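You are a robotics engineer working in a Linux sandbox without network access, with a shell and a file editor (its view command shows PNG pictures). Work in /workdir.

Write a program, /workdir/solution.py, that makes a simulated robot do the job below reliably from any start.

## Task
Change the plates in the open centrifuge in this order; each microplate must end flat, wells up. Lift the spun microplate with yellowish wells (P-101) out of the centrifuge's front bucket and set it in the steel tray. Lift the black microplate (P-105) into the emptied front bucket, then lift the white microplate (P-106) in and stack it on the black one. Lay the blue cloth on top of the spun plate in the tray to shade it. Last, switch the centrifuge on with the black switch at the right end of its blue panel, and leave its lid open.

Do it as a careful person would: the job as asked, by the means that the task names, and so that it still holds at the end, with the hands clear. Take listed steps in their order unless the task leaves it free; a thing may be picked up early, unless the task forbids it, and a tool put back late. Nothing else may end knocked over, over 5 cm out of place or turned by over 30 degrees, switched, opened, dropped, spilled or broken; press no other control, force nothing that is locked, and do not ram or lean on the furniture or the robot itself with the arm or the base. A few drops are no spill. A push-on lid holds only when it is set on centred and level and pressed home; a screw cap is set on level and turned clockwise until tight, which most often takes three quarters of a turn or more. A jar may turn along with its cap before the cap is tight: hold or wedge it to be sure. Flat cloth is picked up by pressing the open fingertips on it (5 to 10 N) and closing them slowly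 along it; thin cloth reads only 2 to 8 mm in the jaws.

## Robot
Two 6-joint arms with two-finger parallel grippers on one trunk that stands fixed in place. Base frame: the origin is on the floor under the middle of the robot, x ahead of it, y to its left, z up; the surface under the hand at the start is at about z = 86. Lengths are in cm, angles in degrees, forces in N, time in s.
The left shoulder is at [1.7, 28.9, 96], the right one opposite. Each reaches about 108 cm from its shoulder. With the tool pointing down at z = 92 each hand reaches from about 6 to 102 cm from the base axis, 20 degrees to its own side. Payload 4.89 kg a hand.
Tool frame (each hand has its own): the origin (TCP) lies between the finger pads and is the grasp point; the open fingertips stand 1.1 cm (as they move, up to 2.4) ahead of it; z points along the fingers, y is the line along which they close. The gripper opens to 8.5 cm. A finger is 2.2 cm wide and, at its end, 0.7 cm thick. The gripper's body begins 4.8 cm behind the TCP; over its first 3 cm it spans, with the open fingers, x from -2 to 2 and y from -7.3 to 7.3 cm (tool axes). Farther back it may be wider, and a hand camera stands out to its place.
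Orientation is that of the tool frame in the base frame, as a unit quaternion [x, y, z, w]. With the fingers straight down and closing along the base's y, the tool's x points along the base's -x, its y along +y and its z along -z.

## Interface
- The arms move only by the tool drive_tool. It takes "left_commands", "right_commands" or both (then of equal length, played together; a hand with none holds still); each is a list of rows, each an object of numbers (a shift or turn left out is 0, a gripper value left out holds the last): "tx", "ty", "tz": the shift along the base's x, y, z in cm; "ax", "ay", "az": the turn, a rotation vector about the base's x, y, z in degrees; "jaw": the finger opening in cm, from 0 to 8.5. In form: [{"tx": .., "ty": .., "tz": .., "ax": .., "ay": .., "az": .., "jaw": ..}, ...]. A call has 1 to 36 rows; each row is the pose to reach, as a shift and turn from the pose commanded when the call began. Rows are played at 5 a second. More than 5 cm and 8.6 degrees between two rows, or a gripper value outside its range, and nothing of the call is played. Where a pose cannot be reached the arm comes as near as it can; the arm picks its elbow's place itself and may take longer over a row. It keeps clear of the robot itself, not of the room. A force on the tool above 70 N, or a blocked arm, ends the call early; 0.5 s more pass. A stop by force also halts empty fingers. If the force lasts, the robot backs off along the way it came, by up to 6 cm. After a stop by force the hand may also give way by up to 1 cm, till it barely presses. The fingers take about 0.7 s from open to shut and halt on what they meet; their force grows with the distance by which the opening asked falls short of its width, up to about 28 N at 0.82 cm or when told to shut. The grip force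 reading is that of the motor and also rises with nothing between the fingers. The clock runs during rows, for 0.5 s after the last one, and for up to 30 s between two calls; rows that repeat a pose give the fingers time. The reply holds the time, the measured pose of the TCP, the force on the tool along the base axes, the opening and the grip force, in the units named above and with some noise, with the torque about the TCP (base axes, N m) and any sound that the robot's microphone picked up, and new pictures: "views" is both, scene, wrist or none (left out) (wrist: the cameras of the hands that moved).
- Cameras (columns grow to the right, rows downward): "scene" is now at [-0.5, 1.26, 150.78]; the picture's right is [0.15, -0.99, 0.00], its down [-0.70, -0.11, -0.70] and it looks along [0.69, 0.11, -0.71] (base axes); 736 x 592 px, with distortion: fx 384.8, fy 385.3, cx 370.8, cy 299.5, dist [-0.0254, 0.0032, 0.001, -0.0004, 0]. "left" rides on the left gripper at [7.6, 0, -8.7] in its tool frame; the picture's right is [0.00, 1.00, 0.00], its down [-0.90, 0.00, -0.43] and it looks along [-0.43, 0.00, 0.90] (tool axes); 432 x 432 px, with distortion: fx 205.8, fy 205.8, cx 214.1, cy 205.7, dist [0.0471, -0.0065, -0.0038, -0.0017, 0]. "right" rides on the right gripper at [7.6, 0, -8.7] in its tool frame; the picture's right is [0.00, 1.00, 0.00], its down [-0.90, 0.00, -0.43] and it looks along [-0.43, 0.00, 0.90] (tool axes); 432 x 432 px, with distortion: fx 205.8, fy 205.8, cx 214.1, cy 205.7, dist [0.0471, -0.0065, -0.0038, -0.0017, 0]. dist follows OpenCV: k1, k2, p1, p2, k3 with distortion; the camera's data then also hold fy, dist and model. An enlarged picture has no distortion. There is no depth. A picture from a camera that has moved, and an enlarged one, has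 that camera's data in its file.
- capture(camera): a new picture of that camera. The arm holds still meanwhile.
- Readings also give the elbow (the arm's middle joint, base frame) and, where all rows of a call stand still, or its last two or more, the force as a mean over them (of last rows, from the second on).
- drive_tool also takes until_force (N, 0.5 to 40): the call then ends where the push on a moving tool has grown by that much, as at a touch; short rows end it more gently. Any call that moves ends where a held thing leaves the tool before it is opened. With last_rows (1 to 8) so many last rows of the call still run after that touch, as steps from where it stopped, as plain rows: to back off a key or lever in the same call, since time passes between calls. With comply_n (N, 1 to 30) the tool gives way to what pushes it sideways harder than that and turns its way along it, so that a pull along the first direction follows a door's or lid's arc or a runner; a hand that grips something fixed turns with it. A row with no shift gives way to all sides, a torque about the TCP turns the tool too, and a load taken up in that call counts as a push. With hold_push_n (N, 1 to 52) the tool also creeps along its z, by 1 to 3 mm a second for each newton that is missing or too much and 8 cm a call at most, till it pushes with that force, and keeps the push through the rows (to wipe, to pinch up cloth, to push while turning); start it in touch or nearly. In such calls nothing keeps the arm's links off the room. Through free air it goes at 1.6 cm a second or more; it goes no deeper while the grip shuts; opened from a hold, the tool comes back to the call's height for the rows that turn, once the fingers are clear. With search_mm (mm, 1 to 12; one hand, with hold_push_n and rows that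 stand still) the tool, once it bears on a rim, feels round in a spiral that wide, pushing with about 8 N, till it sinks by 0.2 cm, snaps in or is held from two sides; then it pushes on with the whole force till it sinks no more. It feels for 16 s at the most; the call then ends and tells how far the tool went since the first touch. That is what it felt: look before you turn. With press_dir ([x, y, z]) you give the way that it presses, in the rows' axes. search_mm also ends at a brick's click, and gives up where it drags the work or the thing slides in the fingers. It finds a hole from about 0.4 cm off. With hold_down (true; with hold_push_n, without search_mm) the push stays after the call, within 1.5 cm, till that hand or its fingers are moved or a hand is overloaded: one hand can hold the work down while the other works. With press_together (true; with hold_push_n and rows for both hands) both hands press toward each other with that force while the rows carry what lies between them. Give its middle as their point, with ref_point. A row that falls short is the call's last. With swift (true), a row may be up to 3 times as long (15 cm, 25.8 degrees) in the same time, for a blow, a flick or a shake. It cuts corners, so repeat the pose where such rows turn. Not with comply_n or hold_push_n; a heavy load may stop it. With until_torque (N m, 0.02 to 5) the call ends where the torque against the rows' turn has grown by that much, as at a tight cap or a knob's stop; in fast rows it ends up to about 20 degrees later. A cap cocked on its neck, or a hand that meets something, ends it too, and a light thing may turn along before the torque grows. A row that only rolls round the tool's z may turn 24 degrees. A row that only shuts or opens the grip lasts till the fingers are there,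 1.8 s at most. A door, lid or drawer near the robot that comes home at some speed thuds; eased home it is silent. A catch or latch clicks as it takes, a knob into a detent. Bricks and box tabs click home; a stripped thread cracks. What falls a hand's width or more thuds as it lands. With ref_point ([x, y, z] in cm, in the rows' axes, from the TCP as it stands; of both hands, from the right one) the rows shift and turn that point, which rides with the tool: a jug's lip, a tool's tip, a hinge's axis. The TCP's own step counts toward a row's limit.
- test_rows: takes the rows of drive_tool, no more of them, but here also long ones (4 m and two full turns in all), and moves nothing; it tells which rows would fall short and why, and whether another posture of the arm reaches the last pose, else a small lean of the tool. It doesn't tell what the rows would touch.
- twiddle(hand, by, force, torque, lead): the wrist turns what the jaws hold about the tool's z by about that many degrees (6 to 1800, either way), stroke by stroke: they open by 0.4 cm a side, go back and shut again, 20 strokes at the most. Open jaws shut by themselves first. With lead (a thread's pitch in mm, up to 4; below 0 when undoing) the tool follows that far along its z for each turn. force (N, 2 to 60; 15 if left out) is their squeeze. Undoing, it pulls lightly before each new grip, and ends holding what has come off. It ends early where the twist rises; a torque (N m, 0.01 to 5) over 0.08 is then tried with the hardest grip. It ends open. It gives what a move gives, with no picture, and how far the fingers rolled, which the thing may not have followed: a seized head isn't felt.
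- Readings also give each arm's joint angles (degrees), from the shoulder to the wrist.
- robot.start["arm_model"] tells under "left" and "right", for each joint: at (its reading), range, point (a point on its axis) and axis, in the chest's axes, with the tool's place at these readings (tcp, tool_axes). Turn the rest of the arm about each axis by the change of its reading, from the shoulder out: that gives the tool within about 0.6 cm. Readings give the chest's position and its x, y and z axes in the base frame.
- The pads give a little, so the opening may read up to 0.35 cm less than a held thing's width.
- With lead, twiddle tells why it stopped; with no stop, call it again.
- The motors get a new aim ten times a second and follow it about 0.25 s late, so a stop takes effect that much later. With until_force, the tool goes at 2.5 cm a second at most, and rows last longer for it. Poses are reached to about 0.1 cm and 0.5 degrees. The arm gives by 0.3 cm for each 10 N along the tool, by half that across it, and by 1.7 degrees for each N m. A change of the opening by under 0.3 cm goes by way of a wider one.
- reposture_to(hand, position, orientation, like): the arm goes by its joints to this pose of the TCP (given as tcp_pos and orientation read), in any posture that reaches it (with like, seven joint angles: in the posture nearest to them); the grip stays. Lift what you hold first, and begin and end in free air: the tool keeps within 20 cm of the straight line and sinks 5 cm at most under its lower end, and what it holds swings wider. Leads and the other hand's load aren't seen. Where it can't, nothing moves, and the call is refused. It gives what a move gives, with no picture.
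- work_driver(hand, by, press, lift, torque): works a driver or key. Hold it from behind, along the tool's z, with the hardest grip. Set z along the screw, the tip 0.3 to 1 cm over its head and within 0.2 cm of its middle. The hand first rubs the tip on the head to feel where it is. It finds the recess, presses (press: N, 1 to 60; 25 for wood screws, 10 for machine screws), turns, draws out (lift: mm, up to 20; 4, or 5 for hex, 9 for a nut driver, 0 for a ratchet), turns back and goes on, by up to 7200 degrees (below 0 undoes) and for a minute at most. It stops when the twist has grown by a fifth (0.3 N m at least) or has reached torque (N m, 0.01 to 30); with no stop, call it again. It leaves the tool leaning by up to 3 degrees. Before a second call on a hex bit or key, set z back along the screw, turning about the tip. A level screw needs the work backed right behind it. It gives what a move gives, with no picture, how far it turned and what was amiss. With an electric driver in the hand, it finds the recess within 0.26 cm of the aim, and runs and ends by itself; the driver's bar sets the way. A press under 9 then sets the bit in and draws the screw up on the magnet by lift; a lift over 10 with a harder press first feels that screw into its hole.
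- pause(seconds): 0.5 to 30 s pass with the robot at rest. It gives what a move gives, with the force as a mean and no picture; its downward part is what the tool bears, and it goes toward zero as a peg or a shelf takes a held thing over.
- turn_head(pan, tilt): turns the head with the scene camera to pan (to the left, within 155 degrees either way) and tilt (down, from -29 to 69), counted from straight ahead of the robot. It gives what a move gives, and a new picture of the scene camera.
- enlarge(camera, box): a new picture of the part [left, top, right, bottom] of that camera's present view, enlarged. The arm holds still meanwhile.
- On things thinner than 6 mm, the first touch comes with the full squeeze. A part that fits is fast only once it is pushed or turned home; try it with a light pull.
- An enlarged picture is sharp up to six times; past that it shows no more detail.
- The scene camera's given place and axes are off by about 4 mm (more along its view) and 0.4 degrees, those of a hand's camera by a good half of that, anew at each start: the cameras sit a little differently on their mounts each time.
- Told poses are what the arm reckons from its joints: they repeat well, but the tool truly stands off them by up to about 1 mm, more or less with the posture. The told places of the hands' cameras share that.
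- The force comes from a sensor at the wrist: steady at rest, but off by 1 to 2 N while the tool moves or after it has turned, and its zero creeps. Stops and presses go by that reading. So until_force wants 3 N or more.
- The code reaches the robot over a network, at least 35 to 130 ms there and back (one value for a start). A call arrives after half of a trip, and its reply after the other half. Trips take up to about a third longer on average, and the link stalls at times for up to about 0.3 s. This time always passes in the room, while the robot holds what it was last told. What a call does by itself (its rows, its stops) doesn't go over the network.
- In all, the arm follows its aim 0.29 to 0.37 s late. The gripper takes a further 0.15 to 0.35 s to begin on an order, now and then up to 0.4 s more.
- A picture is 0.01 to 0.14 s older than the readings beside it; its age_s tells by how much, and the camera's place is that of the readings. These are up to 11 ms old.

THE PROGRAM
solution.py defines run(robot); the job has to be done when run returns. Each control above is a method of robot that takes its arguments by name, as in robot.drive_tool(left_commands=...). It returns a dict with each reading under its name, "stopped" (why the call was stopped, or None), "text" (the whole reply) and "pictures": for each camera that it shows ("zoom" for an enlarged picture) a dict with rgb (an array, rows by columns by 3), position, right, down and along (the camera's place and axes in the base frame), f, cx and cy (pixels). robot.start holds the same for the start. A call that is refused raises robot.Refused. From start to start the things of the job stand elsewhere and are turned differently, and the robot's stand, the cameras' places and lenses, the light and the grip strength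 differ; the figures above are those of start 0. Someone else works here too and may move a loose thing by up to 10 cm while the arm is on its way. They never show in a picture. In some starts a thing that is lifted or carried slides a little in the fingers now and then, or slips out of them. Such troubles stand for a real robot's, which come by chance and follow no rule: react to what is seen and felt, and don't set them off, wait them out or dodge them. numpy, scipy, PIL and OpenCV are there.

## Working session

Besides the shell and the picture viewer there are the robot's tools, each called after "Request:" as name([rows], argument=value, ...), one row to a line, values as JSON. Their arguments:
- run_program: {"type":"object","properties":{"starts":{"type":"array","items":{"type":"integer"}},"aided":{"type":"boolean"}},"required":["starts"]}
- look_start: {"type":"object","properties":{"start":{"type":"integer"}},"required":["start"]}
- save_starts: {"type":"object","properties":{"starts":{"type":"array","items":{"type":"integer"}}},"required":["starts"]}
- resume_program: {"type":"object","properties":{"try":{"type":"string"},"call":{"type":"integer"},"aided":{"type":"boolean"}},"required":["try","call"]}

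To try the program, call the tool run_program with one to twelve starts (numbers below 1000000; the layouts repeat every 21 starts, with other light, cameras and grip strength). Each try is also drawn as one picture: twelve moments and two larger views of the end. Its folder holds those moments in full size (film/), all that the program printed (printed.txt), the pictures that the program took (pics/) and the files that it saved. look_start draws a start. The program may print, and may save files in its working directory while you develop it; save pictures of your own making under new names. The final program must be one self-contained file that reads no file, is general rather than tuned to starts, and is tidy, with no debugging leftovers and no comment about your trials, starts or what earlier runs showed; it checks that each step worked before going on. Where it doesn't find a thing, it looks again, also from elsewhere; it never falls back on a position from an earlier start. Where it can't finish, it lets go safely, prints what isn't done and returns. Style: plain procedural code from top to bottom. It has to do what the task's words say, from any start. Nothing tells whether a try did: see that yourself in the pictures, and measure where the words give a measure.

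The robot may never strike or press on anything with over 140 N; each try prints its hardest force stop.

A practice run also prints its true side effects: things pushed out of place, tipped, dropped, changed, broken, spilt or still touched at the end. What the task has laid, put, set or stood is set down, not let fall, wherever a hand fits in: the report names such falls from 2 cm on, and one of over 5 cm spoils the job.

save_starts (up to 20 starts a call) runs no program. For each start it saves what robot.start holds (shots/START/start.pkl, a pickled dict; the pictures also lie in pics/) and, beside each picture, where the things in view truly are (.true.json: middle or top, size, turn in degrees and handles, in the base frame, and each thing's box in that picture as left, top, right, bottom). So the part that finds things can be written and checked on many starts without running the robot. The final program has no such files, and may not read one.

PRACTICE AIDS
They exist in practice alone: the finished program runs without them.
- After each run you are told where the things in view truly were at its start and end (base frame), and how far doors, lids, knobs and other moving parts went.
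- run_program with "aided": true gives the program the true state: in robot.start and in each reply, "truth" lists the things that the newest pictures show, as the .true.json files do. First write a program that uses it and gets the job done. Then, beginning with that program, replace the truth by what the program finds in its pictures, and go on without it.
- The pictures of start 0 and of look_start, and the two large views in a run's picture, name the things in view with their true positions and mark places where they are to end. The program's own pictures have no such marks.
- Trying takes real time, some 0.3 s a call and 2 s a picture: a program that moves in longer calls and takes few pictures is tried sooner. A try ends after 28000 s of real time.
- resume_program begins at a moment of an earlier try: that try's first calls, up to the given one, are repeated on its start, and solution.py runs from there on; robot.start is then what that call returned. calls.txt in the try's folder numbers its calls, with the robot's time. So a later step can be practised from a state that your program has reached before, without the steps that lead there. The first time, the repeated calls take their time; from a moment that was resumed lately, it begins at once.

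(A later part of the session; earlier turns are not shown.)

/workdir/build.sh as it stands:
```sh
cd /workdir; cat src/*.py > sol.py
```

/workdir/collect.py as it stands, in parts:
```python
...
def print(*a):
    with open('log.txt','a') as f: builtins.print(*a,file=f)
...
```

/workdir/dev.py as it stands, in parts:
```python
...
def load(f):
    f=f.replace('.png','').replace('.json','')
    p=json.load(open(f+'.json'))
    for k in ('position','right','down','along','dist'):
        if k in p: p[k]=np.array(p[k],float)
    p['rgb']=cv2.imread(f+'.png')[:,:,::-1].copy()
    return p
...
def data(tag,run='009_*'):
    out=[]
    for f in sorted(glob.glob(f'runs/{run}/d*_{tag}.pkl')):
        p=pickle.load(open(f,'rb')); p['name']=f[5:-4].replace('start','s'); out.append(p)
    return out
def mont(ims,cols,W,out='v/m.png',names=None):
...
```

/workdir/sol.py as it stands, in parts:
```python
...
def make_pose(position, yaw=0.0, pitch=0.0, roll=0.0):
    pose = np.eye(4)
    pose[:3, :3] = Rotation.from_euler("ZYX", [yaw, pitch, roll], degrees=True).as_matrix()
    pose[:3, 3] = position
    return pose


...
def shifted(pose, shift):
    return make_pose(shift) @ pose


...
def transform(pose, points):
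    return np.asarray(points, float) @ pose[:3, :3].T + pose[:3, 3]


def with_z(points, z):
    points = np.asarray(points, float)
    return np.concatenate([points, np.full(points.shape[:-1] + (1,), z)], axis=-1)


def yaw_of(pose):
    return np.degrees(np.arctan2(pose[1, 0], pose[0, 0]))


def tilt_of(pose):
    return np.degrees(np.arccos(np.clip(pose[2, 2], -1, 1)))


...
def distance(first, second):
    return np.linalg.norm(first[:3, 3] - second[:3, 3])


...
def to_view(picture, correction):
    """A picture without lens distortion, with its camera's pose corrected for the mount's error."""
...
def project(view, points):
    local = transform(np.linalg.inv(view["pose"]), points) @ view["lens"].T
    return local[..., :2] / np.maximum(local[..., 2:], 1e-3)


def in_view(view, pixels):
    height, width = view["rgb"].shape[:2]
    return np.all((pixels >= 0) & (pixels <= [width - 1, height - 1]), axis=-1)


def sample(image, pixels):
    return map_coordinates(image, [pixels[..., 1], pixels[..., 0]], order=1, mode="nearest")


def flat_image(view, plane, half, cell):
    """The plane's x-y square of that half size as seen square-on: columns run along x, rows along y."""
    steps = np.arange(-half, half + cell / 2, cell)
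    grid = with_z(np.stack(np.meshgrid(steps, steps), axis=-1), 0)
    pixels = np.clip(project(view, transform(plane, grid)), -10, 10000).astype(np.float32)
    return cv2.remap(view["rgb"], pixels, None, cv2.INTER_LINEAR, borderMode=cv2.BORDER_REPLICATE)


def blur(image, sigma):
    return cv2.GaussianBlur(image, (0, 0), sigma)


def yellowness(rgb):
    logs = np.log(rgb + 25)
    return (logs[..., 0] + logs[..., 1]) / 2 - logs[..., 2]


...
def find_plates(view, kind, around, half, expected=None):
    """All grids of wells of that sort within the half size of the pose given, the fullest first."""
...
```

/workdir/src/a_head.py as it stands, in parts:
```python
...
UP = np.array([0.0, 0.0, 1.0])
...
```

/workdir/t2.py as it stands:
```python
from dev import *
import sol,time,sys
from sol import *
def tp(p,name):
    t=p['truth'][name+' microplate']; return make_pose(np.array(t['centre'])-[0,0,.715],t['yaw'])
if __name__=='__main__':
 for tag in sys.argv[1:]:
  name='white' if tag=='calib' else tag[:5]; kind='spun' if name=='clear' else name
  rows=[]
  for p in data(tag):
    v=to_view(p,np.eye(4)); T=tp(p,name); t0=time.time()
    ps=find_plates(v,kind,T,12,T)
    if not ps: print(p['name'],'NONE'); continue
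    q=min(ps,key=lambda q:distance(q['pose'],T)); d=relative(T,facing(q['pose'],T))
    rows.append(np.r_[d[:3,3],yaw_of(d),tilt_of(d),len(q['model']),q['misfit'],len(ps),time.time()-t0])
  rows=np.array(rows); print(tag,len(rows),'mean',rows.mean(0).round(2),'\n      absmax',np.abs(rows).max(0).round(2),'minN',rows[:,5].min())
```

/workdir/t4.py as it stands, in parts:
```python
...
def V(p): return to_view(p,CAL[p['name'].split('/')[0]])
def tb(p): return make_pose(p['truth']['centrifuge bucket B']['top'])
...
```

View /workdir/v/m.png

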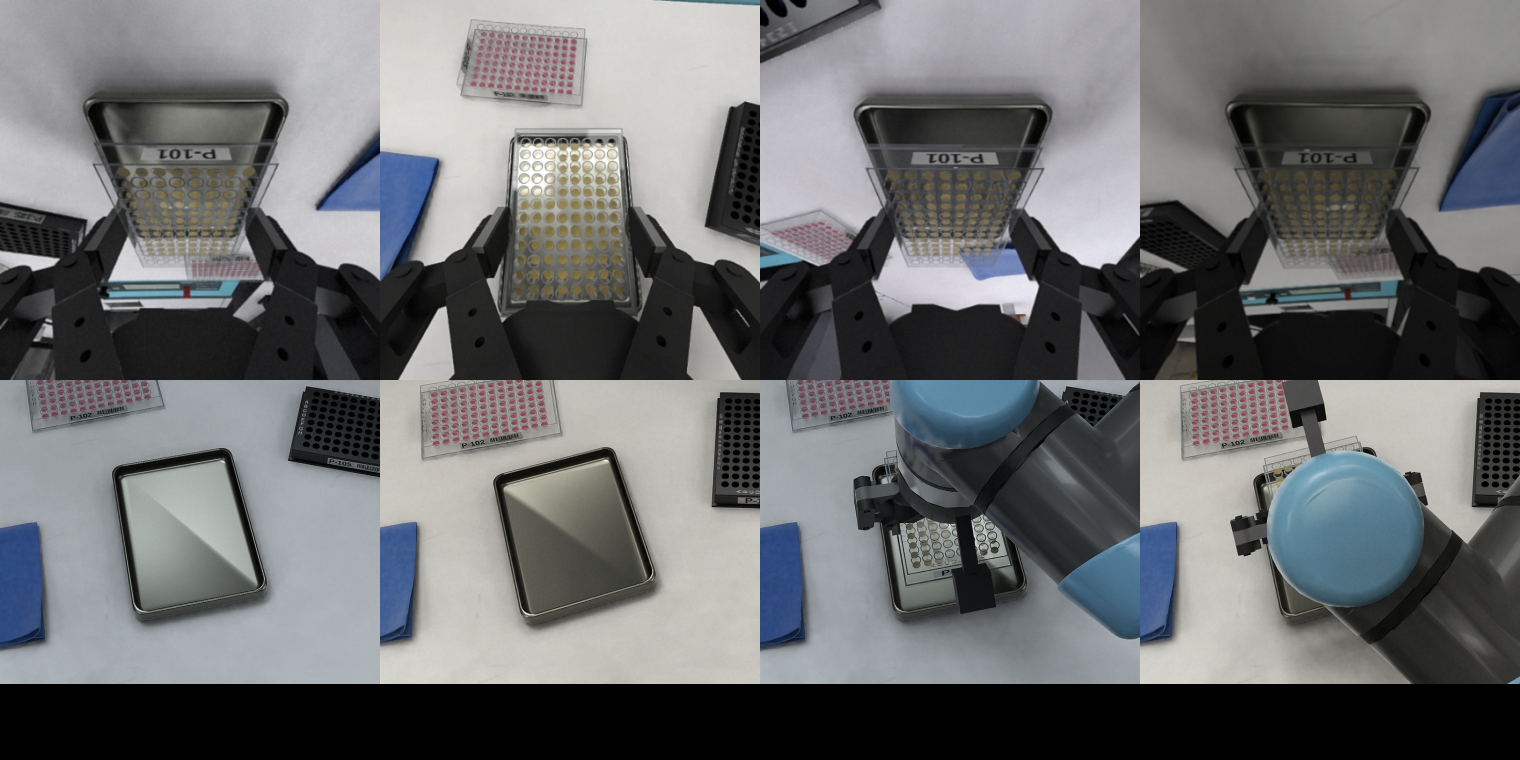

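```bash
cd /workdir && cat > src/e_colour.py <<'E'


# ---------------------------------------------------------------- finding the panel and the cloth

def colour_lead(rgb, channel):
    """How far one of red, green and blue stands out over the other two."""
    logs = np.log(rgb + 25)
    return logs[..., channel] - np.delete(logs, channel, axis=-1).max(axis=-1)


def find_patches(mask, half, cell, smallest, largest):
    """The points, in cm, of each patch of a flat mask with an area in that range, the largest first."""
    mask = cv2.morphologyEx(mask.astype(np.uint8), cv2.MORPH_OPEN, np.ones((3, 3)))
    count, labels, stats, _ = cv2.connectedComponentsWithStats(mask)
    patches = [np.argwhere(labels == label)[:, ::-1] * cell - half for label in range(1, count)
               if smallest < stats[label, cv2.CC_STAT_AREA] * cell ** 2 < largest]
    return sorted(patches, key=len, reverse=True)


def find_panel(view, around, half):
    """The panel's pose, from its row of a red, a green and a blue key."""
    cell = 0.1
    plane = shifted(around, KEY_HEIGHT * UP)
    image = flat_image(view, plane, half, cell)
    keys = [[patch.mean(axis=0) for patch in find_patches(colour_lead(image, channel) > lead, half, cell, 1.5, 7)]
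            for channel, lead in enumerate((0.3, 0.16, 0.27))]
    for red, green, blue in itertools.product(*keys):
        along = (blue - red) / np.linalg.norm(blue - red)
        if np.abs([red + GREEN_KEY * along - green, red + BLUE_KEY * along - blue]).max() < 0.6:
            return plane @ make_pose([*red, -KEY_HEIGHT], np.degrees(np.arctan2(-along[0], along[1])))
    return None


def display_ink(view, panel):
    """The share of the display that dark letters cover."""
    places = np.stack(np.meshgrid(*[np.arange(-half, half, 0.05) for half in DISPLAY_HALF]), axis=-1)
    grey = sample(view["rgb"].mean(axis=2), project(view, transform(panel, with_z(places + DISPLAY, 0))))
    return np.mean(grey < 0.65 * np.percentile(grey, 85))


def is_cloth(rgb):
    return colour_lead(rgb, 2) > 0.25


def find_cloth(view, around, half):
    """The pose of the largest deep blue patch of about the cloth's size, turned by 45 degrees at most."""
    cell = 0.15
    mask = is_cloth(blur(flat_image(view, around, half, cell), 1.0)).astype(np.uint8)
    patches = find_patches(cv2.morphologyEx(mask, cv2.MORPH_CLOSE, np.ones((9, 9))), half, cell, 40, 500)
    if not patches:
        return None
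    middle, _, angle = cv2.minAreaRect(patches[0].astype(np.float32))
    return make_pose(transform(around, [*middle, 0]), (yaw_of(around) + angle + 45) % 90 - 45)
E
cat >> src/a_head.py <<'E'

# The centrifuge, seen from its panel: the origin is under the red key and x points to the back.
KEY_HEIGHT = 0.4
GREEN_KEY, BLUE_KEY = 4.3, 8.8
DISPLAY, DISPLAY_HALF = np.array([-0.7, 27.6]), np.array([1.3, 4.5])
E
sh build.sh; cat > t6.py <<'E'
from t4 import *
def tpan(p): t=p['truth']['centrifuge stop key']; return make_pose([*t.get('centre',t.get('top'))[:2],85.6])
ims=[]
for tag in ('bench','centrifuge','switch'):
  for p in data(tag):
    v=V(p) if tag=='switch' else to_view(p,np.eye(4)); T=tpan(p); t0=time.time()
    P=find_panel(v,T,14) if tag=='switch' else find_panel(v,make_pose([48,-18,86]),40)
    out=[p['name'],None if P is None else (P[:3,3]-T[:3,3]).round(2),None if P is None else round(yaw_of(P),2),round(time.time()-t0,2)]
    cols=[np.array([sample(v['rgb'][...,c],project(v,transform(T,[q]))) for c in range(3)]).T[0] for q in ([0,0,.6],[0,4.3,.6],[0,8.8,.6],[5,8,0],[1.6,6.5,0])]
    out+=[np.round([colour_lead(c,k) for c,k in zip(cols,(0,1,2,2,2))],2)]
    if tag=='bench':
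        C=find_cloth(v,make_pose([48,-18,86]),48); c=np.array(p['truth']['blue cleaning cloth']['centre']); out+=[(C[:3,3]-c).round(2),round(yaw_of(C),1), np.median(colour_lead(flat_image(v,make_pose(c),3,.2),2)).round(2)]
    if tag=='centrifuge': out+=[display_ink(v,P)]; ims.append(flat_image(v,T@make_pose([0,27.6,0]),10,.05).astype(np.uint8))
    print(*out)
print(p['truth']['centrifuge power switch'],p['truth']['centrifuge stop key'],p['truth']['centrifuge bucket B'])
p=load('runs/006_start1/pics/102_zoom'); v=to_view(p,np.eye(4)); P=find_panel(v,make_pose([72,-38,85.6]),14); print(P[:3,3],display_ink(v,P))
ims=ims[:2]+[flat_image(v,P@make_pose([0,27.6,0]),10,.05).astype(np.uint8)]
for n in ('035','042','051'):
    p=load(f'runs/008_start1/pics/{n}_left'); ims.append(np.clip(colour_lead(p['rgb'].astype(float),2)*400,0,255).astype(np.uint8))
for p in data('overview')[:2]: ims.append(np.clip(colour_lead(p['rgb'].astype(float),2)*400,0,255).astype(np.uint8))
mont(ims,4,400)
E
python3 t6.py
```

```text
009_s2/d02_bench [0.09 1.08 0.4 ] 0.31 0.17 [0.04 0.14 0.26 0.12 0.07] [ 0.8   0.23 -0.3 ] 0.0 0.43Traceback (most recent call last):
  File "/workdir/t6.py", line 6, in <module>
    v=V(p) if tag=='switch' else to_view(p,np.eye(4)); T=tpan(p); t0=time.time()
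                                                         ~~~~^^^
  File "/workdir/t6.py", line 2, in tpan
    def tpan(p): t=p['truth']['centrifuge stop key']; return make_pose([*t.get('centre',t.get('top'))[:2],85.6])
                   ~~~~~~~~~~^^^^^^^^^^^^^^^^^^^^^^^
KeyError: 'centrifuge stop key'
```

View /workdir/v/m.png

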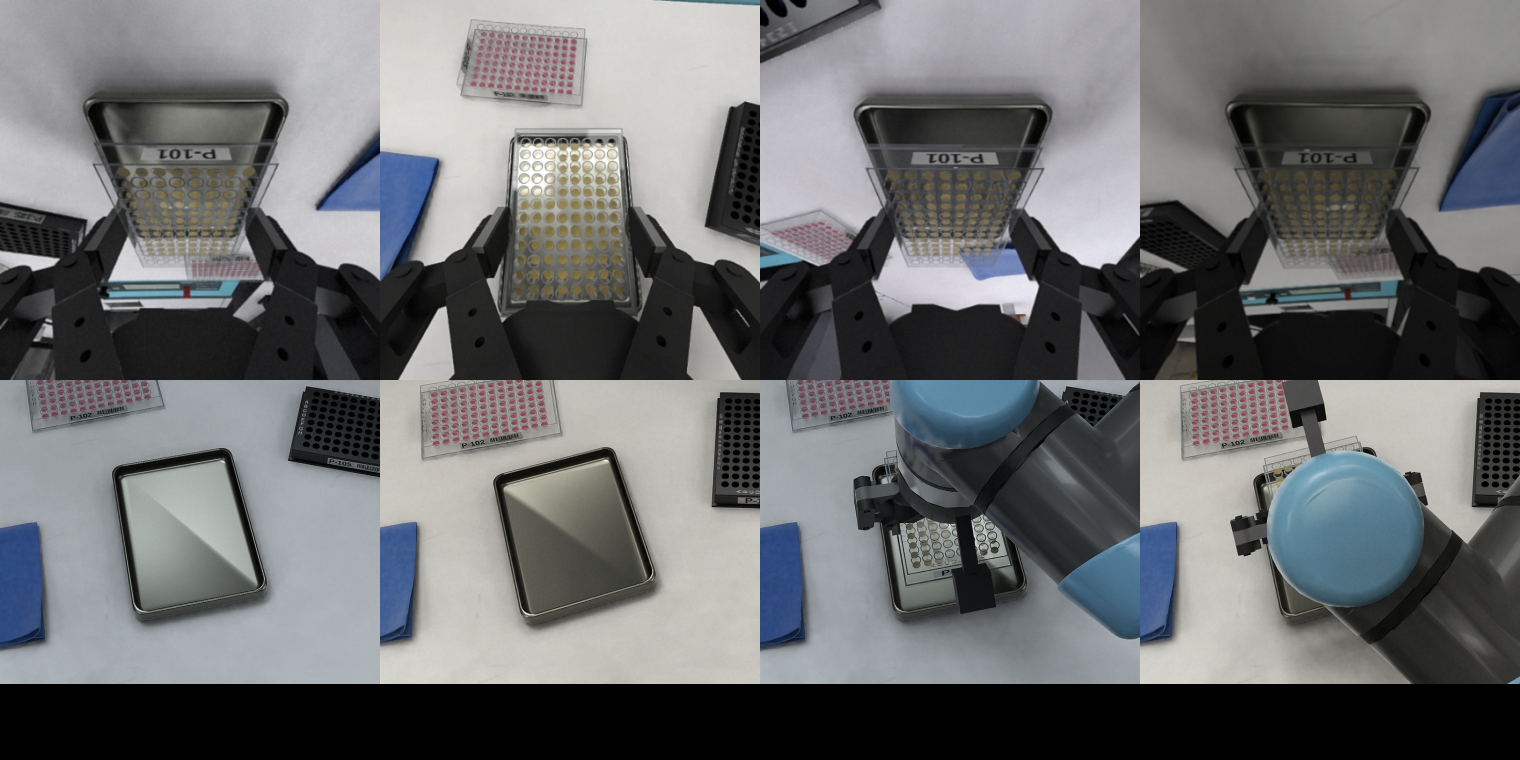

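```bash
cd /workdir && sed -i "s/^def tpan.*/def tpan(p): return make_pose(np.array(p['truth']['centrifuge bucket B']['top'])-[30.3,17.8,-4.4])/" t6.py && python3 t6.py
```

```text
009_s2/d02_bench [0.09 1.08 0.4 ] 0.31 0.16 [0.04 0.14 0.26 0.12 0.07] [ 0.8   0.23 -0.3 ] 0.0 0.43
009_s21/d02_bench [-0.34  0.24  0.4 ] 0.06 0.12 [0.9  0.52 0.35 0.05 0.04] [ 0.67  0.05 -0.3 ] 0.0 0.37
009_s3/d02_bench [-0.02 -0.05  0.4 ] 0.49 0.12 [0.8  0.46 0.38 0.07 0.04] [ 0.42  0.17 -0.3 ] 0.0 0.4
009_s4/d02_bench [ 0.25 -0.93  0.4 ] 0.38 0.12 [0.24 0.16 0.21 0.07 0.21] [ 0.73 -0.67 -0.3 ] 0.0 0.39
009_s42/d02_bench [-0.87  0.61  0.4 ] 0.75 0.12 [0.71 0.38 0.37 0.07 0.04] [ 0.15 -0.03 -0.3 ] 0.0 0.39
009_s5/d02_bench [-0.65 -0.03  0.4 ] 0.61 0.12 [0.87 0.47 0.42 0.1  0.05] [ 0.12 -0.42 -0.3 ] 0.0 0.43
009_s6/d02_bench [-0.51 -0.38  0.4 ] 0.43 0.12 [0.9  0.49 0.35 0.06 0.  ] [ 0.2  -0.42 -0.3 ] 0.0 0.36
009_s7/d02_bench [-0.45 -0.36  0.4 ] -0.22 0.12 [0.79 0.42 0.42 0.11 0.08] [ 0.5  -0.05 -0.3 ] 0.0 0.43
009_s2/d03_centrifuge [-0.01  1.09  0.4 ] 0.21 0.12 [0.   0.14 0.29 0.12 0.08] 0.05502136752136752
009_s21/d03_centrifuge [-0.45  0.26  0.4 ] -0.31 0.12 [0.9  0.51 0.38 0.06 0.03] 0.05438034188034188
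009_s3/d03_centrifuge [-0.11 -0.04  0.4 ] 0.21 0.12 [0.87 0.48 0.37 0.07 0.04] 0.04957264957264957
009_s4/d03_centrifuge [ 0.18 -0.94  0.4 ] 0.15 0.13 [0.27 0.16 0.21 0.08 0.17] 0.03835470085470086
009_s42/d03_centrifuge [-0.92  0.6   0.4 ] 0.33 0.13 [0.87 0.49 0.39 0.08 0.07] 0.08066239316239317
009_s5/d03_centrifuge [-0.75 -0.01  0.4 ] 0.48 0.12 [0.89 0.48 0.41 0.1  0.07] 0.056303418803418805
009_s6/d03_centrifuge [-0.59 -0.37  0.4 ] -0.07 0.12 [0.89 0.49 0.35 0.05 0.01] 0.015598290598290598
009_s7/d03_centrifuge [-0.51 -0.35  0.4 ] -0.39 0.13 [0.84 0.43 0.41 0.11 0.08] 0.04006410256410257
009_s2/d09_switch [-0.11 -0.    0.  ] 0.25 0.01 [0.57 0.31 0.32 0.11 0.07]
009_s21/d09_switch [-0.11 -0.04  0.  ] -0.07 0.01 [0.56 0.35 0.31 0.08 0.04]
009_s3/d09_switch [-0.14  0.04  0.  ] -0.06 0.01 [0.54 0.31 0.36 0.12 0.08]
009_s4/d09_switch [-0.01 -0.07  0.  ] 0.18 0.01 [0.56 0.35 0.31 0.08 0.05]
009_s42/d09_switch [ 0.   -0.03  0.  ] 0.03 0.01 [0.55 0.33 0.32 0.09 0.05]
009_s5/d09_switch [-0.2   0.01  0.  ] -0.12 0.01 [0.55 0.32 0.32 0.1  0.06]
009_s6/d09_switch [-0.18 -0.12  0.  ] 0.09 0.01 [0.6  0.37 0.28 0.05 0.03]
009_s7/d09_switch [-0.12 -0.08  0.  ] 0.06 0.01 [0.54 0.33 0.33 0.11 0.03]
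{'name': 'centrifuge power switch', 'centre': [71.5, -42.5, 86.6], 'handles': [[71.3, -42.5, 87.1]], 'moves': 'turns', 'axis': [0.0, 1.0, 0.0], 'pivot': [71.8, -42.5, 85.6], 'now': -18.0, 'shut_open': [-18.0, 18.0]} {'name': 'centrifuge stop key', 'centre': [72.4, -37.8, 85.8], 'handles': [[72.4, -37.8, 86.2]], 'moves': 'slides', 'axis': [0.0, 0.0, -1.0], 'now': -0.0, 'shut_open': [0.0, 0.3]} {'name': 'centrifuge bucket B', 'top': [102.7, -20.0, 81.2], 'size': [9.0, 13.2], 'yaw': -90.0}
[ 72.621 -37.788  85.6  ] 0.3697649572649573
```

View /workdir/v/m.png

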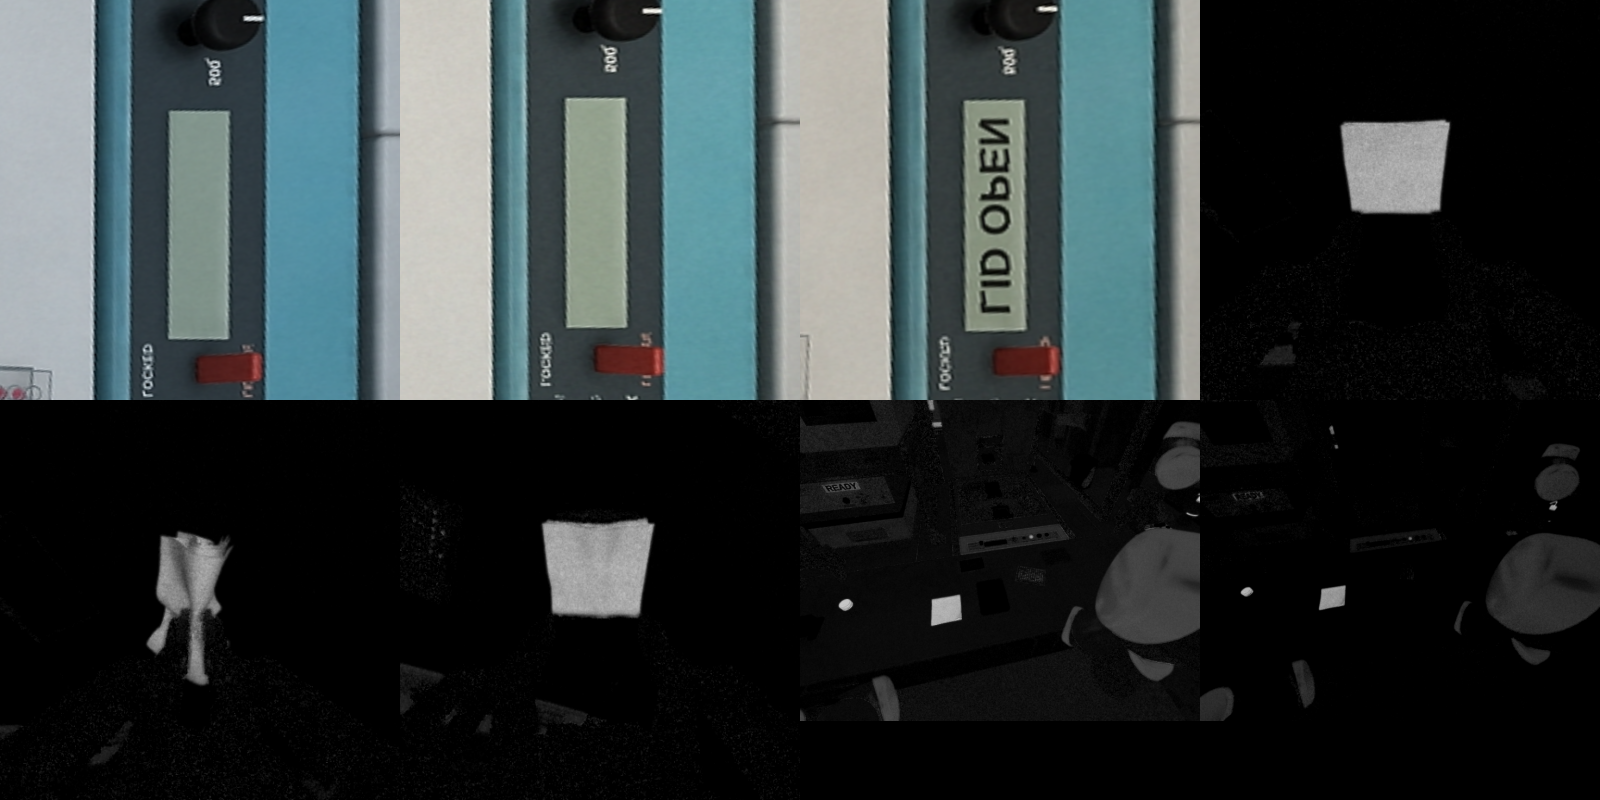

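```bash
cd /workdir && ls shots/3 shots/3/pics; cat > t6.py <<'E'
from t4 import *
import json
def blue2(c):
    l=np.log(c+25); return np.minimum(l[...,2]-l[...,0], l[...,2]-1.4*l[...,1]+.4*l[...,0])
R={}
ims=[]
for s in range(40):
  for cam in ('scene','left','right'):
    f=f'shots/{s}/pics/000_{cam}'; p=load(f); T=json.load(open(f+'.true.json')); T=T['things'] if isinstance(T,dict) else T
    v=to_view(p,np.eye(4))
    if cam=='scene':
        TT={t['name']:t for t in T}; cl=np.array(TT['blue cleaning cloth']['centre'])
    def col(P,r):
        im=flat_image(v,make_pose(P),r,r/6); return np.median(im.reshape(-1,3),0)
    items={'cloth':(cl,3),'bench':(cl+[-9,0,-.3],2),'teal':(cl+[39.5,-40,-.7],1),'key':(cl+[34.5,-45.1,-.1],.4)}
    for k,(P,r) in items.items():
        if in_view(v,project(v,P)):
            c=col(P,r)
            if c.max()>55: R.setdefault((cam,k),[]).append([colour_lead(c,2),blue2(c),c.mean()])
    if s in (2,9,17,30) and cam=='scene': ims+=[p['rgb'],np.clip(blue2(blur(v['rgb'],1))*600,0,255).astype(np.uint8)]
for k,a in R.items(): a=np.array(a); print(k,len(a),'lead',np.percentile(a[:,0],[0,10,50,90,100]).round(2),'b2',np.percentile(a[:,1],[0,10,50,90,100]).round(2),'grey',np.percentile(a[:,2],[0,100]).round(0))
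mont(ims,4,400)
E
python3 t6.py
```

```text
shots/3:
pics
start.pkl

shots/3/pics:
000_left.json
000_left.png
000_left.true.json
000_right.json
000_right.png
000_right.true.json
000_scene.json
000_scene.png
000_scene.true.json
('scene', 'cloth') 40 lead [0.36 0.38 0.4  0.43 0.44] b2 [0.25 0.26 0.28 0.3  0.31] grey [ 73. 110.]
('scene', 'bench') 40 lead [-0.08 -0.07 -0.01  0.02  0.03] b2 [-0.08 -0.07 -0.01  0.01  0.03] grey [146. 220.]
('scene', 'teal') 40 lead [0.04 0.05 0.08 0.1  0.11] b2 [-0.11 -0.1  -0.08 -0.06 -0.05] grey [110. 152.]
('scene', 'key') 38 lead [0.12 0.17 0.29 0.34 0.36] b2 [0.06 0.1  0.19 0.23 0.24] grey [ 48. 100.]
('left', 'cloth') 40 lead [0.34 0.39 0.41 0.44 0.47] b2 [0.24 0.27 0.28 0.3  0.33] grey [ 58. 105.]
('left', 'teal') 16 lead [0.01 0.05 0.07 0.11 0.12] b2 [-0.11 -0.1  -0.08 -0.05 -0.04] grey [106. 145.]
('right', 'teal') 35 lead [0.01 0.04 0.07 0.09 0.12] b2 [-0.1  -0.09 -0.08 -0.03  0.  ] grey [ 54. 160.]
('right', 'key') 38 lead [0.17 0.25 0.3  0.34 0.37] b2 [0.1  0.17 0.2  0.23 0.26] grey [ 61. 132.]
('left', 'bench') 35 lead [-0.17 -0.06 -0.02  0.02  0.04] b2 [-0.17 -0.06 -0.02  0.01  0.04] grey [140. 216.]
('left', 'key') 30 lead [0.18 0.24 0.33 0.38 0.4 ] b2 [0.1  0.15 0.21 0.24 0.26] grey [ 55. 108.]
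```

View /workdir/v/m.png

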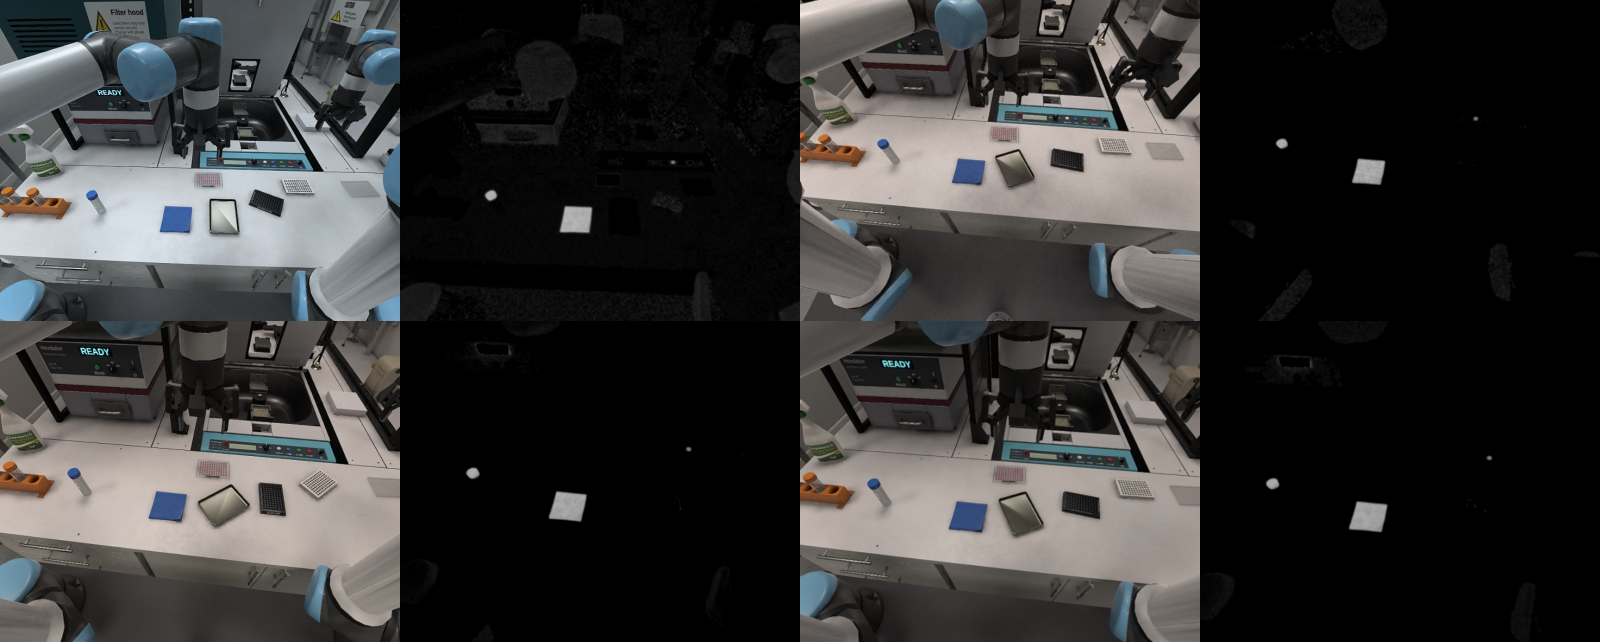

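```bash
cd /workdir && cat > t6.py <<'E'
from t4 import *
R={}
def feats(view,pose):
    def colour(places, level):
        pixels = project(view, transform(pose, with_z(places, level)))
        pixels = pixels[in_view(view, pixels)]
        return np.array([np.median(sample(view["rgb"][..., c], pixels)) for c in range(3)])
    between = WELLS[np.all(WELLS < WELLS.max(axis=0), axis=1)] + WELL_PITCH / 2
    l,w,t=colour(WELLS,.8),colour(WELLS,1.43),colour(between,1.43)
    return [yellowness(l),colour_lead(l,0),w.mean(),t.mean(),(w.mean()+5)/(t.mean()+5)]
for tag in ['bench','calib','tray','centrifuge','lost_scene']+[a+'_'+b for a in ('clear','black','white') for b in ('high','low','held','placed','lost')]:
  for p in data(tag):
    sc=tag in('bench','centrifuge','lost_scene')
    v=to_view(p,np.eye(4)) if sc else V(p)
    for kind in ('spun','white'):
      for q in find_plates(v,kind,make_pose([55,-18,86]) if sc else make_pose([*p['tool'][0][:2],86 if p['tool'][0][0]<90 else 83]),40 if sc else 19):
        d={n:distance(q['pose'],tp(p,n)) for n in ('clear','black','white') if n+' microplate' in p['truth']}; d['pink']=distance(q['pose'],shifted(tb(p),[-46.5,24,4.8]))
        n=min(d,key=d.get); n=n if d[n]<4 else 'false'
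        R.setdefault((n,kind,sc),[]).append(feats(v,q['pose'])+[d.get(n,9),len(q['model']),tilt_of(q['pose'])])
for k in sorted(R): a=np.array(R[k]); print(k,len(a),'\n   min',a.min(0).round(2),'\n   max',a.max(0).round(2))
E
python3 t6.py
```

```text
('black', 'spun', False) 23 
   min [-0.04 -0.04  4.32  1.24  0.18  0.46 46.    0.12] 
   max [  0.03   0.04 101.01  71.31   9.57   2.34  96.     3.52]
('black', 'spun', True) 2 
   min [-0.   -0.01 40.89 29.35  0.94  1.07 48.    0.6 ] 
   max [ 0.02 -0.   49.36 43.61  1.58  1.57 51.    3.47]
('black', 'white', False) 30 
   min [-0.42 -0.54  0.34 21.77  0.08  0.01 79.    0.03] 
   max [  0.02   0.02  71.92 107.67   0.72   0.23  96.     4.28]
('black', 'white', True) 10 
   min [-0.07 -0.09  0.35 38.64  0.09  0.3  45.    0.09] 
   max [ 0.02  0.03  2.64 57.75  0.15  2.98 96.    1.6 ]
('clear', 'spun', False) 36 
   min [ 0.21  0.05 75.43 79.58  0.65  0.08 52.    0.11] 
   max [  0.55   0.13 161.71 193.78   1.09   1.55  96.     2.54]
('clear', 'white', False) 3 
   min [  0.45   0.09  98.32 152.49   0.66   0.31  53.     4.89] 
   max [  0.5    0.12 132.45 175.47   0.76   0.47  82.     6.89]
('false', 'spun', False) 2 
   min [ 0.04  0.01 77.17 70.17  0.73  9.   47.    0.91] 
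   max [  0.37   0.1  150.63 207.19   1.09   9.    51.     5.28]
('pink', 'spun', False) 4 
   min [ 0.06  0.22 97.1  92.67  0.94  0.95 77.    0.21] 
   max [  0.1    0.31 139.26 147.87   1.28   1.91  96.     1.59]
('pink', 'spun', True) 16 
   min [  0.05   0.23 109.78 125.25   0.84   1.14  73.     0.1 ] 
   max [  0.19   0.48 149.8  155.34   0.97   2.77  96.     0.88]
('pink', 'white', False) 5 
   min [ -0.     0.01  78.36 109.36   0.72   1.23  48.     0.1 ] 
   max [  0.01   0.06 113.37 139.51   0.82   3.78  96.     0.76]
('pink', 'white', True) 12 
   min [ -0.01   0.04  81.25 120.64   0.62   0.9   62.     0.08] 
   max [  0.1    0.18  99.58 148.41   0.78   3.28  96.     0.85]
('white', 'spun', False) 53 
   min [-0.01 -0.01 49.28 63.71  0.3   0.17 51.    0.03] 
   max [  0.09   0.05 194.87 226.55   2.68   2.84  96.     6.88]
('white', 'spun', True) 5 
   min [  0.05  -0.02 158.69  26.78   1.39   0.59  91.     0.2 ] 
   max [  0.13   0.06 202.03 112.58   5.68   1.82  96.     0.44]
('white', 'white', False) 78 
   min [-0.02 -0.02 18.33 93.1   0.13  0.01 54.    0.02] 
   max [  0.1    0.07 101.93 232.99   0.54   2.92  96.     6.94]
('white', 'white', True) 14 
   min [ -0.03  -0.05  36.97 123.84   0.23   0.25  78.     0.02] 
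   max [  0.07   0.04  64.57 203.83   0.54   1.17  96.     0.51]
```

```bash
cd /workdir && python3 - <<'E'
s=open('t6.py').read()
s=s.replace("        R.setdefault((n,kind,sc)","        if len(q['model'])<72: continue\n        F=feats(v,q['pose'])\n        if (n=='black' and kind=='white' and (F[2]>15 or F[3]>75)) or (n=='white' and kind=='white' and (F[4]>.42 or F[3]<120 or d[n]>1.3)) or (n=='clear' and (F[0]<.3 or d[n]>.6)): print(p['name'],n,kind,np.round(F,2),len(q['model']),round(d[n],2),round(q['misfit'],3))\n        R.setdefault((n,kind,sc)")
s=s.replace("for k in sorted(R): a=","for k in [k for k in sorted(R) if k[1]=='white' or k[0] in('clear','false')]: a=")
open('t7.py','w').write(s)
E
python3 t7.py
```

```text
009_s42/d41_lost_scene white white [  0.03  -0.    64.57 123.84   0.54] 96 0.32 0.03
009_s2/d11_clear_high clear spun [  0.28   0.06 110.22 116.92   0.94] 96 0.15 0.037
009_s3/d11_clear_high clear spun [  0.28   0.08 116.76 118.83   0.98] 96 0.22 0.032
009_s5/d11_clear_high clear spun [  0.28   0.06 112.85 118.43   0.95] 96 0.15 0.032
009_s7/d11_clear_high clear spun [  0.27   0.06 106.65 111.24   0.96] 96 0.21 0.033
009_s2/d13_clear_low clear spun [  0.25   0.06 161.71 163.98   0.99] 81 0.25 0.027
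009_s3/d13_clear_low clear spun [  0.28   0.07 151.98 154.03   0.99] 74 0.33 0.021
009_s4/d13_clear_low clear spun [ 0.29  0.06 83.55 86.01  0.97] 75 1.55 0.025
009_s7/d13_clear_low clear spun [  0.25   0.05 126.79 130.29   0.97] 75 0.36 0.02
009_s2/d19_clear_placed clear spun [  0.22   0.09 129.75 139.84   0.93] 96 0.12 0.051
009_s3/d19_clear_placed clear spun [ 0.23  0.08 91.76 97.88  0.94] 96 0.17 0.057
009_s4/d19_clear_placed clear spun [  0.25   0.07  97.67 106.98   0.92] 96 0.08 0.064
009_s5/d19_clear_placed clear spun [  0.22   0.07 142.41 151.41   0.94] 96 0.14 0.053
009_s7/d19_clear_placed clear spun [ 0.23  0.07 75.43 83.51  0.91] 96 0.11 0.061
009_s42/d16_clear_lost clear spun [  0.28   0.07 128.75 117.8    1.09] 96 0.18 0.029
009_s42/d17_clear_lost clear spun [  0.21   0.05 125.63 123.6    1.02] 96 0.1 0.028
009_s2/d20_black_high black white [-0.04 -0.05  1.24 76.14  0.08] 96 0.01 0.002
009_s21/d20_black_high black white [-0.37 -0.48 28.91 65.97  0.48] 96 0.04 0.004
009_s42/d28_black_high black white [-0.36 -0.47 25.18 58.69  0.47] 96 0.09 0.003
009_s21/d22_black_low black white [-0.39 -0.51 38.55 55.89  0.72] 90 0.08 0.007
009_s42/d30_black_low black white [-0.4  -0.53 29.6  46.36  0.67] 88 0.1 0.006
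009_s21/d24_black_held black white [-0.41 -0.53 63.34 91.38  0.71] 79 0.07 0.007
009_s42/d32_black_held black white [-0.42 -0.54 54.73 81.47  0.69] 79 0.18 0.008
009_s21/d26_black_placed black white [ -0.29  -0.35  71.92 107.67   0.68] 80 0.09 0.006
009_s42/d34_black_placed black white [-0.32 -0.41 61.86 96.86  0.66] 82 0.14 0.006
009_s21/d33_white_placed white white [  0.01   0.   101.93 232.99   0.45] 96 0.05 0.002
009_s42/d48_white_placed white white [ -0.01  -0.01  88.6  207.92   0.44] 96 0.11 0.003
('black', 'white', False) 30 
   min [-0.42 -0.54  0.34 21.77  0.08  0.01 79.    0.03] 
   max [  0.02   0.02  71.92 107.67   0.72   0.23  96.     4.28]
('black', 'white', True) 8 
   min [-0.07 -0.09  0.35 38.64  0.09  0.3  96.    0.09] 
   max [ 0.02  0.03  1.5  57.75  0.15  1.14 96.    0.5 ]
('clear', 'spun', False) 29 
   min [ 0.21  0.05 75.43 83.51  0.65  0.08 74.    0.11] 
   max [  0.55   0.13 161.71 193.78   1.09   1.55  96.     2.54]
('clear', 'white', False) 2 
   min [  0.45   0.09  98.32 152.49   0.66   0.32  79.     4.89] 
   max [  0.5    0.12 107.51 159.75   0.68   0.47  82.     5.33]
('pink', 'white', False) 2 
   min [ -0.     0.01  92.43 129.87   0.72   1.23  92.     0.19] 
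   max [  0.     0.03  95.23 130.49   0.74   1.25  96.     0.24]
('pink', 'white', True) 10 
   min [ -0.01   0.04  81.25 120.64   0.65   0.95  81.     0.08] 
   max [  0.1    0.18  99.58 148.41   0.77   3.28  96.     0.51]
('white', 'white', False) 73 
   min [ -0.02  -0.02  18.33 143.66   0.13   0.01  96.     0.02] 
   max [  0.1    0.07 101.93 232.99   0.45   0.16  96.     6.94]
('white', 'white', True) 14 
   min [ -0.03  -0.05  36.97 123.84   0.23   0.25  78.     0.02] 
   max [  0.07   0.04  64.57 203.83   0.54   1.17  96.     0.51]
```

```bash
cd /workdir && sed -i 's/w.mean(),t.mean(),(w.mean()+5)\/(t.mean()+5)/w[0],t[0],(w[0]+5)\/(t[0]+5)/; s/: print(p\[.name.\],n,kind.*$/: pass/' t7.py && python3 t7.py; cat > t6.py <<'E'
from dev import *
mont([data(t,'009_start21')[0]['rgb'] for t in ('black_high','black_low','black_held','black_placed')]+[data(t,'009_start4')[0]['rgb'] for t in ('clear_high','clear_low','clear_held','black_over')],4,380)
E
python3 t6.py
```

```text
('black', 'white', False) 30 
   min [-0.42 -0.54  0.27 21.22  0.07  0.01 79.    0.03] 
   max [  0.02   0.02  56.08 108.     0.54   0.23  96.     4.28]
('black', 'white', True) 8 
   min [-0.07 -0.09  0.03 36.33  0.08  0.3  96.    0.09] 
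   max [ 0.02  0.03  1.6  56.49  0.14  1.14 96.    0.5 ]
('clear', 'spun', False) 29 
   min [ 0.21  0.05 78.3  85.79  0.8   0.08 74.    0.11] 
   max [  0.55   0.13 172.05 197.33   1.04   1.55  96.     2.54]
('clear', 'white', False) 2 
   min [  0.45   0.09 124.78 154.25   0.81   0.32  79.     4.89] 
   max [  0.5    0.12 138.69 163.91   0.85   0.47  82.     5.33]
('pink', 'white', False) 2 
   min [ -0.     0.01 112.47 129.34   0.87   1.23  92.     0.19] 
   max [  0.     0.03 124.06 130.32   0.96   1.25  96.     0.24]
('pink', 'white', True) 10 
   min [ -0.01   0.04 102.19 122.06   0.8    0.95  81.     0.08] 
   max [  0.1    0.18 131.04 150.9    0.89   3.28  96.     0.51]
('white', 'white', False) 73 
   min [ -0.02  -0.02  18.29 145.61   0.13   0.01  96.     0.02] 
   max [  0.1    0.07 103.06 235.3    0.45   0.16  96.     6.94]
('white', 'white', True) 14 
   min [ -0.03  -0.05  39.67 124.96   0.24   0.25  78.     0.02] 
   max [  0.07   0.04  66.01 208.37   0.55   1.17  96.     0.51]
```

View /workdir/v/m.png

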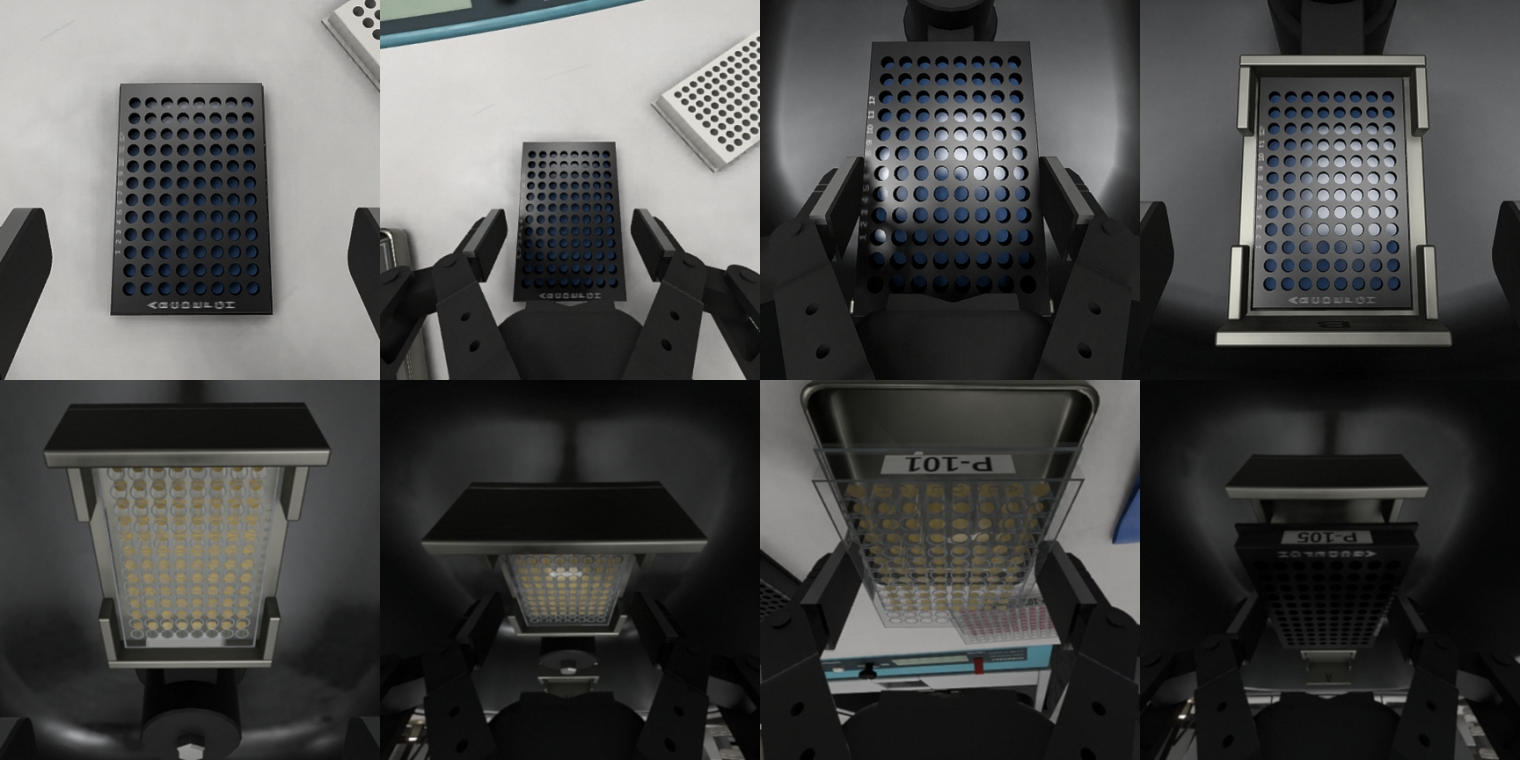

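```bash
cd /workdir && cat > t7.py <<'E'
from t4 import *
from multiprocessing import Pool
def feats(view,pose,wells):
    def colours(places, level):
        pixels = project(view, transform(pose, with_z(places, level)))
        return np.column_stack([sample(view["rgb"][..., c], pixels) for c in range(3)])
    between = wells - np.sign(wells)*WELL_PITCH/2
    l=np.median(colours(wells,.8),0); w,t=[np.percentile(colours(q,1.43)[:,0],20)+5 for q in (wells,between)]
    return [yellowness(l)-np.percentile(yellowness(colours(between,.8)),20),colour_lead(l,0),w,t,w/t]
def one(p):
    tag=p['name'].split('_',2)[2]; sc=tag in('bench','centrifuge','lost_scene'); out=[]
    v=to_view(p,np.eye(4)) if sc else V(p)
    for kind in ('spun','white'):
      for q in find_plates(v,kind,make_pose([55,-18,86]) if sc else make_pose([*p['tool'][0][:2],86 if p['tool'][0][0]<90 else 83]),40 if sc else 19):
        d={n:distance(q['pose'],tp(p,n)) for n in ('clear','black','white') if n+' microplate' in p['truth']}; d['pink']=distance(q['pose'],shifted(tb(p),[-46.5,24,4.8]))
        n=min(d,key=d.get); n=n if d[n]<4 else 'false'
        if len(q['model'])>=60: out.append(((kind,n,sc),feats(v,q['pose'],q['model'][:,:2])+[d.get(n,9),len(q['model'])]))
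    return out
P=[p for tag in ['bench','calib','tray','centrifuge','lost_scene']+[a+'_'+b for a in ('clear','black','white') for b in ('high','mid','low','lifted','held','placed','lost')] for p in data(tag)]
R={}
for o in map(one,P):
    for k,f in o: R.setdefault(k,[]).append(f)
for k in sorted(R): a=np.array(R[k]); print(k,len(a),'min',a.min(0).round(2),'max',a.max(0).round(2))
E
python3 t7.py; nproc
```

```text
('spun', 'black', False) 30 min [ 0.03 -0.03  5.18  5.05  0.12  0.46 62.  ] max [ 0.47  0.04 84.14 43.55 11.63  0.9  96.  ]
('spun', 'clear', False) 44 min [ 0.22  0.05 53.65 75.33  0.63  0.08 61.  ] max [  0.53   0.14 153.1  176.83   1.09   1.55  96.  ]
('spun', 'pink', False) 4 min [  0.06   0.22  99.73 102.56   0.97   0.95  77.  ] max [  0.11   0.31 143.13 147.51   1.13   1.91  96.  ]
('spun', 'pink', True) 16 min [  0.09   0.23 119.03 128.68   0.89   1.14  73.  ] max [  0.13   0.48 158.35 151.19   1.05   2.77  96.  ]
('spun', 'white', False) 59 min [ 0.01 -0.01 30.17 38.86  0.16  0.17 61.  ] max [  0.04   0.06 156.45 205.91   2.19   1.07  96.  ]
('spun', 'white', True) 5 min [  0.03  -0.01 150.09  28.84   1.46   0.59  91.  ] max [  0.06   0.06 206.87 102.79   6.44   1.82  96.  ]
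('white', 'black', False) 47 min [-0.39 -0.52  5.   21.71  0.09  0.01 79.  ] max [ 0.03  0.03 39.39 90.31  0.61  0.23 96.  ]
('white', 'black', True) 8 min [-0.04 -0.09  5.   37.97  0.09  0.3  96.  ] max [ 0.01  0.03  5.12 55.39  0.13  1.14 96.  ]
('white', 'clear', False) 2 min [  0.46   0.1  126.67 145.33   0.87   0.32  79.  ] max [  0.48   0.12 138.64 153.77   0.9    0.47  82.  ]
('white', 'pink', False) 2 min [ -0.03   0.01 112.52 130.33   0.85   1.23  92.  ] max [ -0.01   0.03 122.01 132.03   0.94   1.25  96.  ]
('white', 'pink', True) 12 min [  0.01   0.04 100.79 123.6    0.77   0.9   62.  ] max [  0.07   0.18 131.01 149.54   0.9    3.28  96.  ]
('white', 'white', False) 93 min [-0.01 -0.02 16.73 99.03  0.11  0.01 60.  ] max [  0.04   0.07  87.94 227.17   0.41   0.94  96.  ]
('white', 'white', True) 14 min [ -0.04  -0.05  36.73 120.3    0.2    0.25  78.  ] max [  0.03   0.04  62.57 211.67   0.49   1.17  96.  ]
2
```

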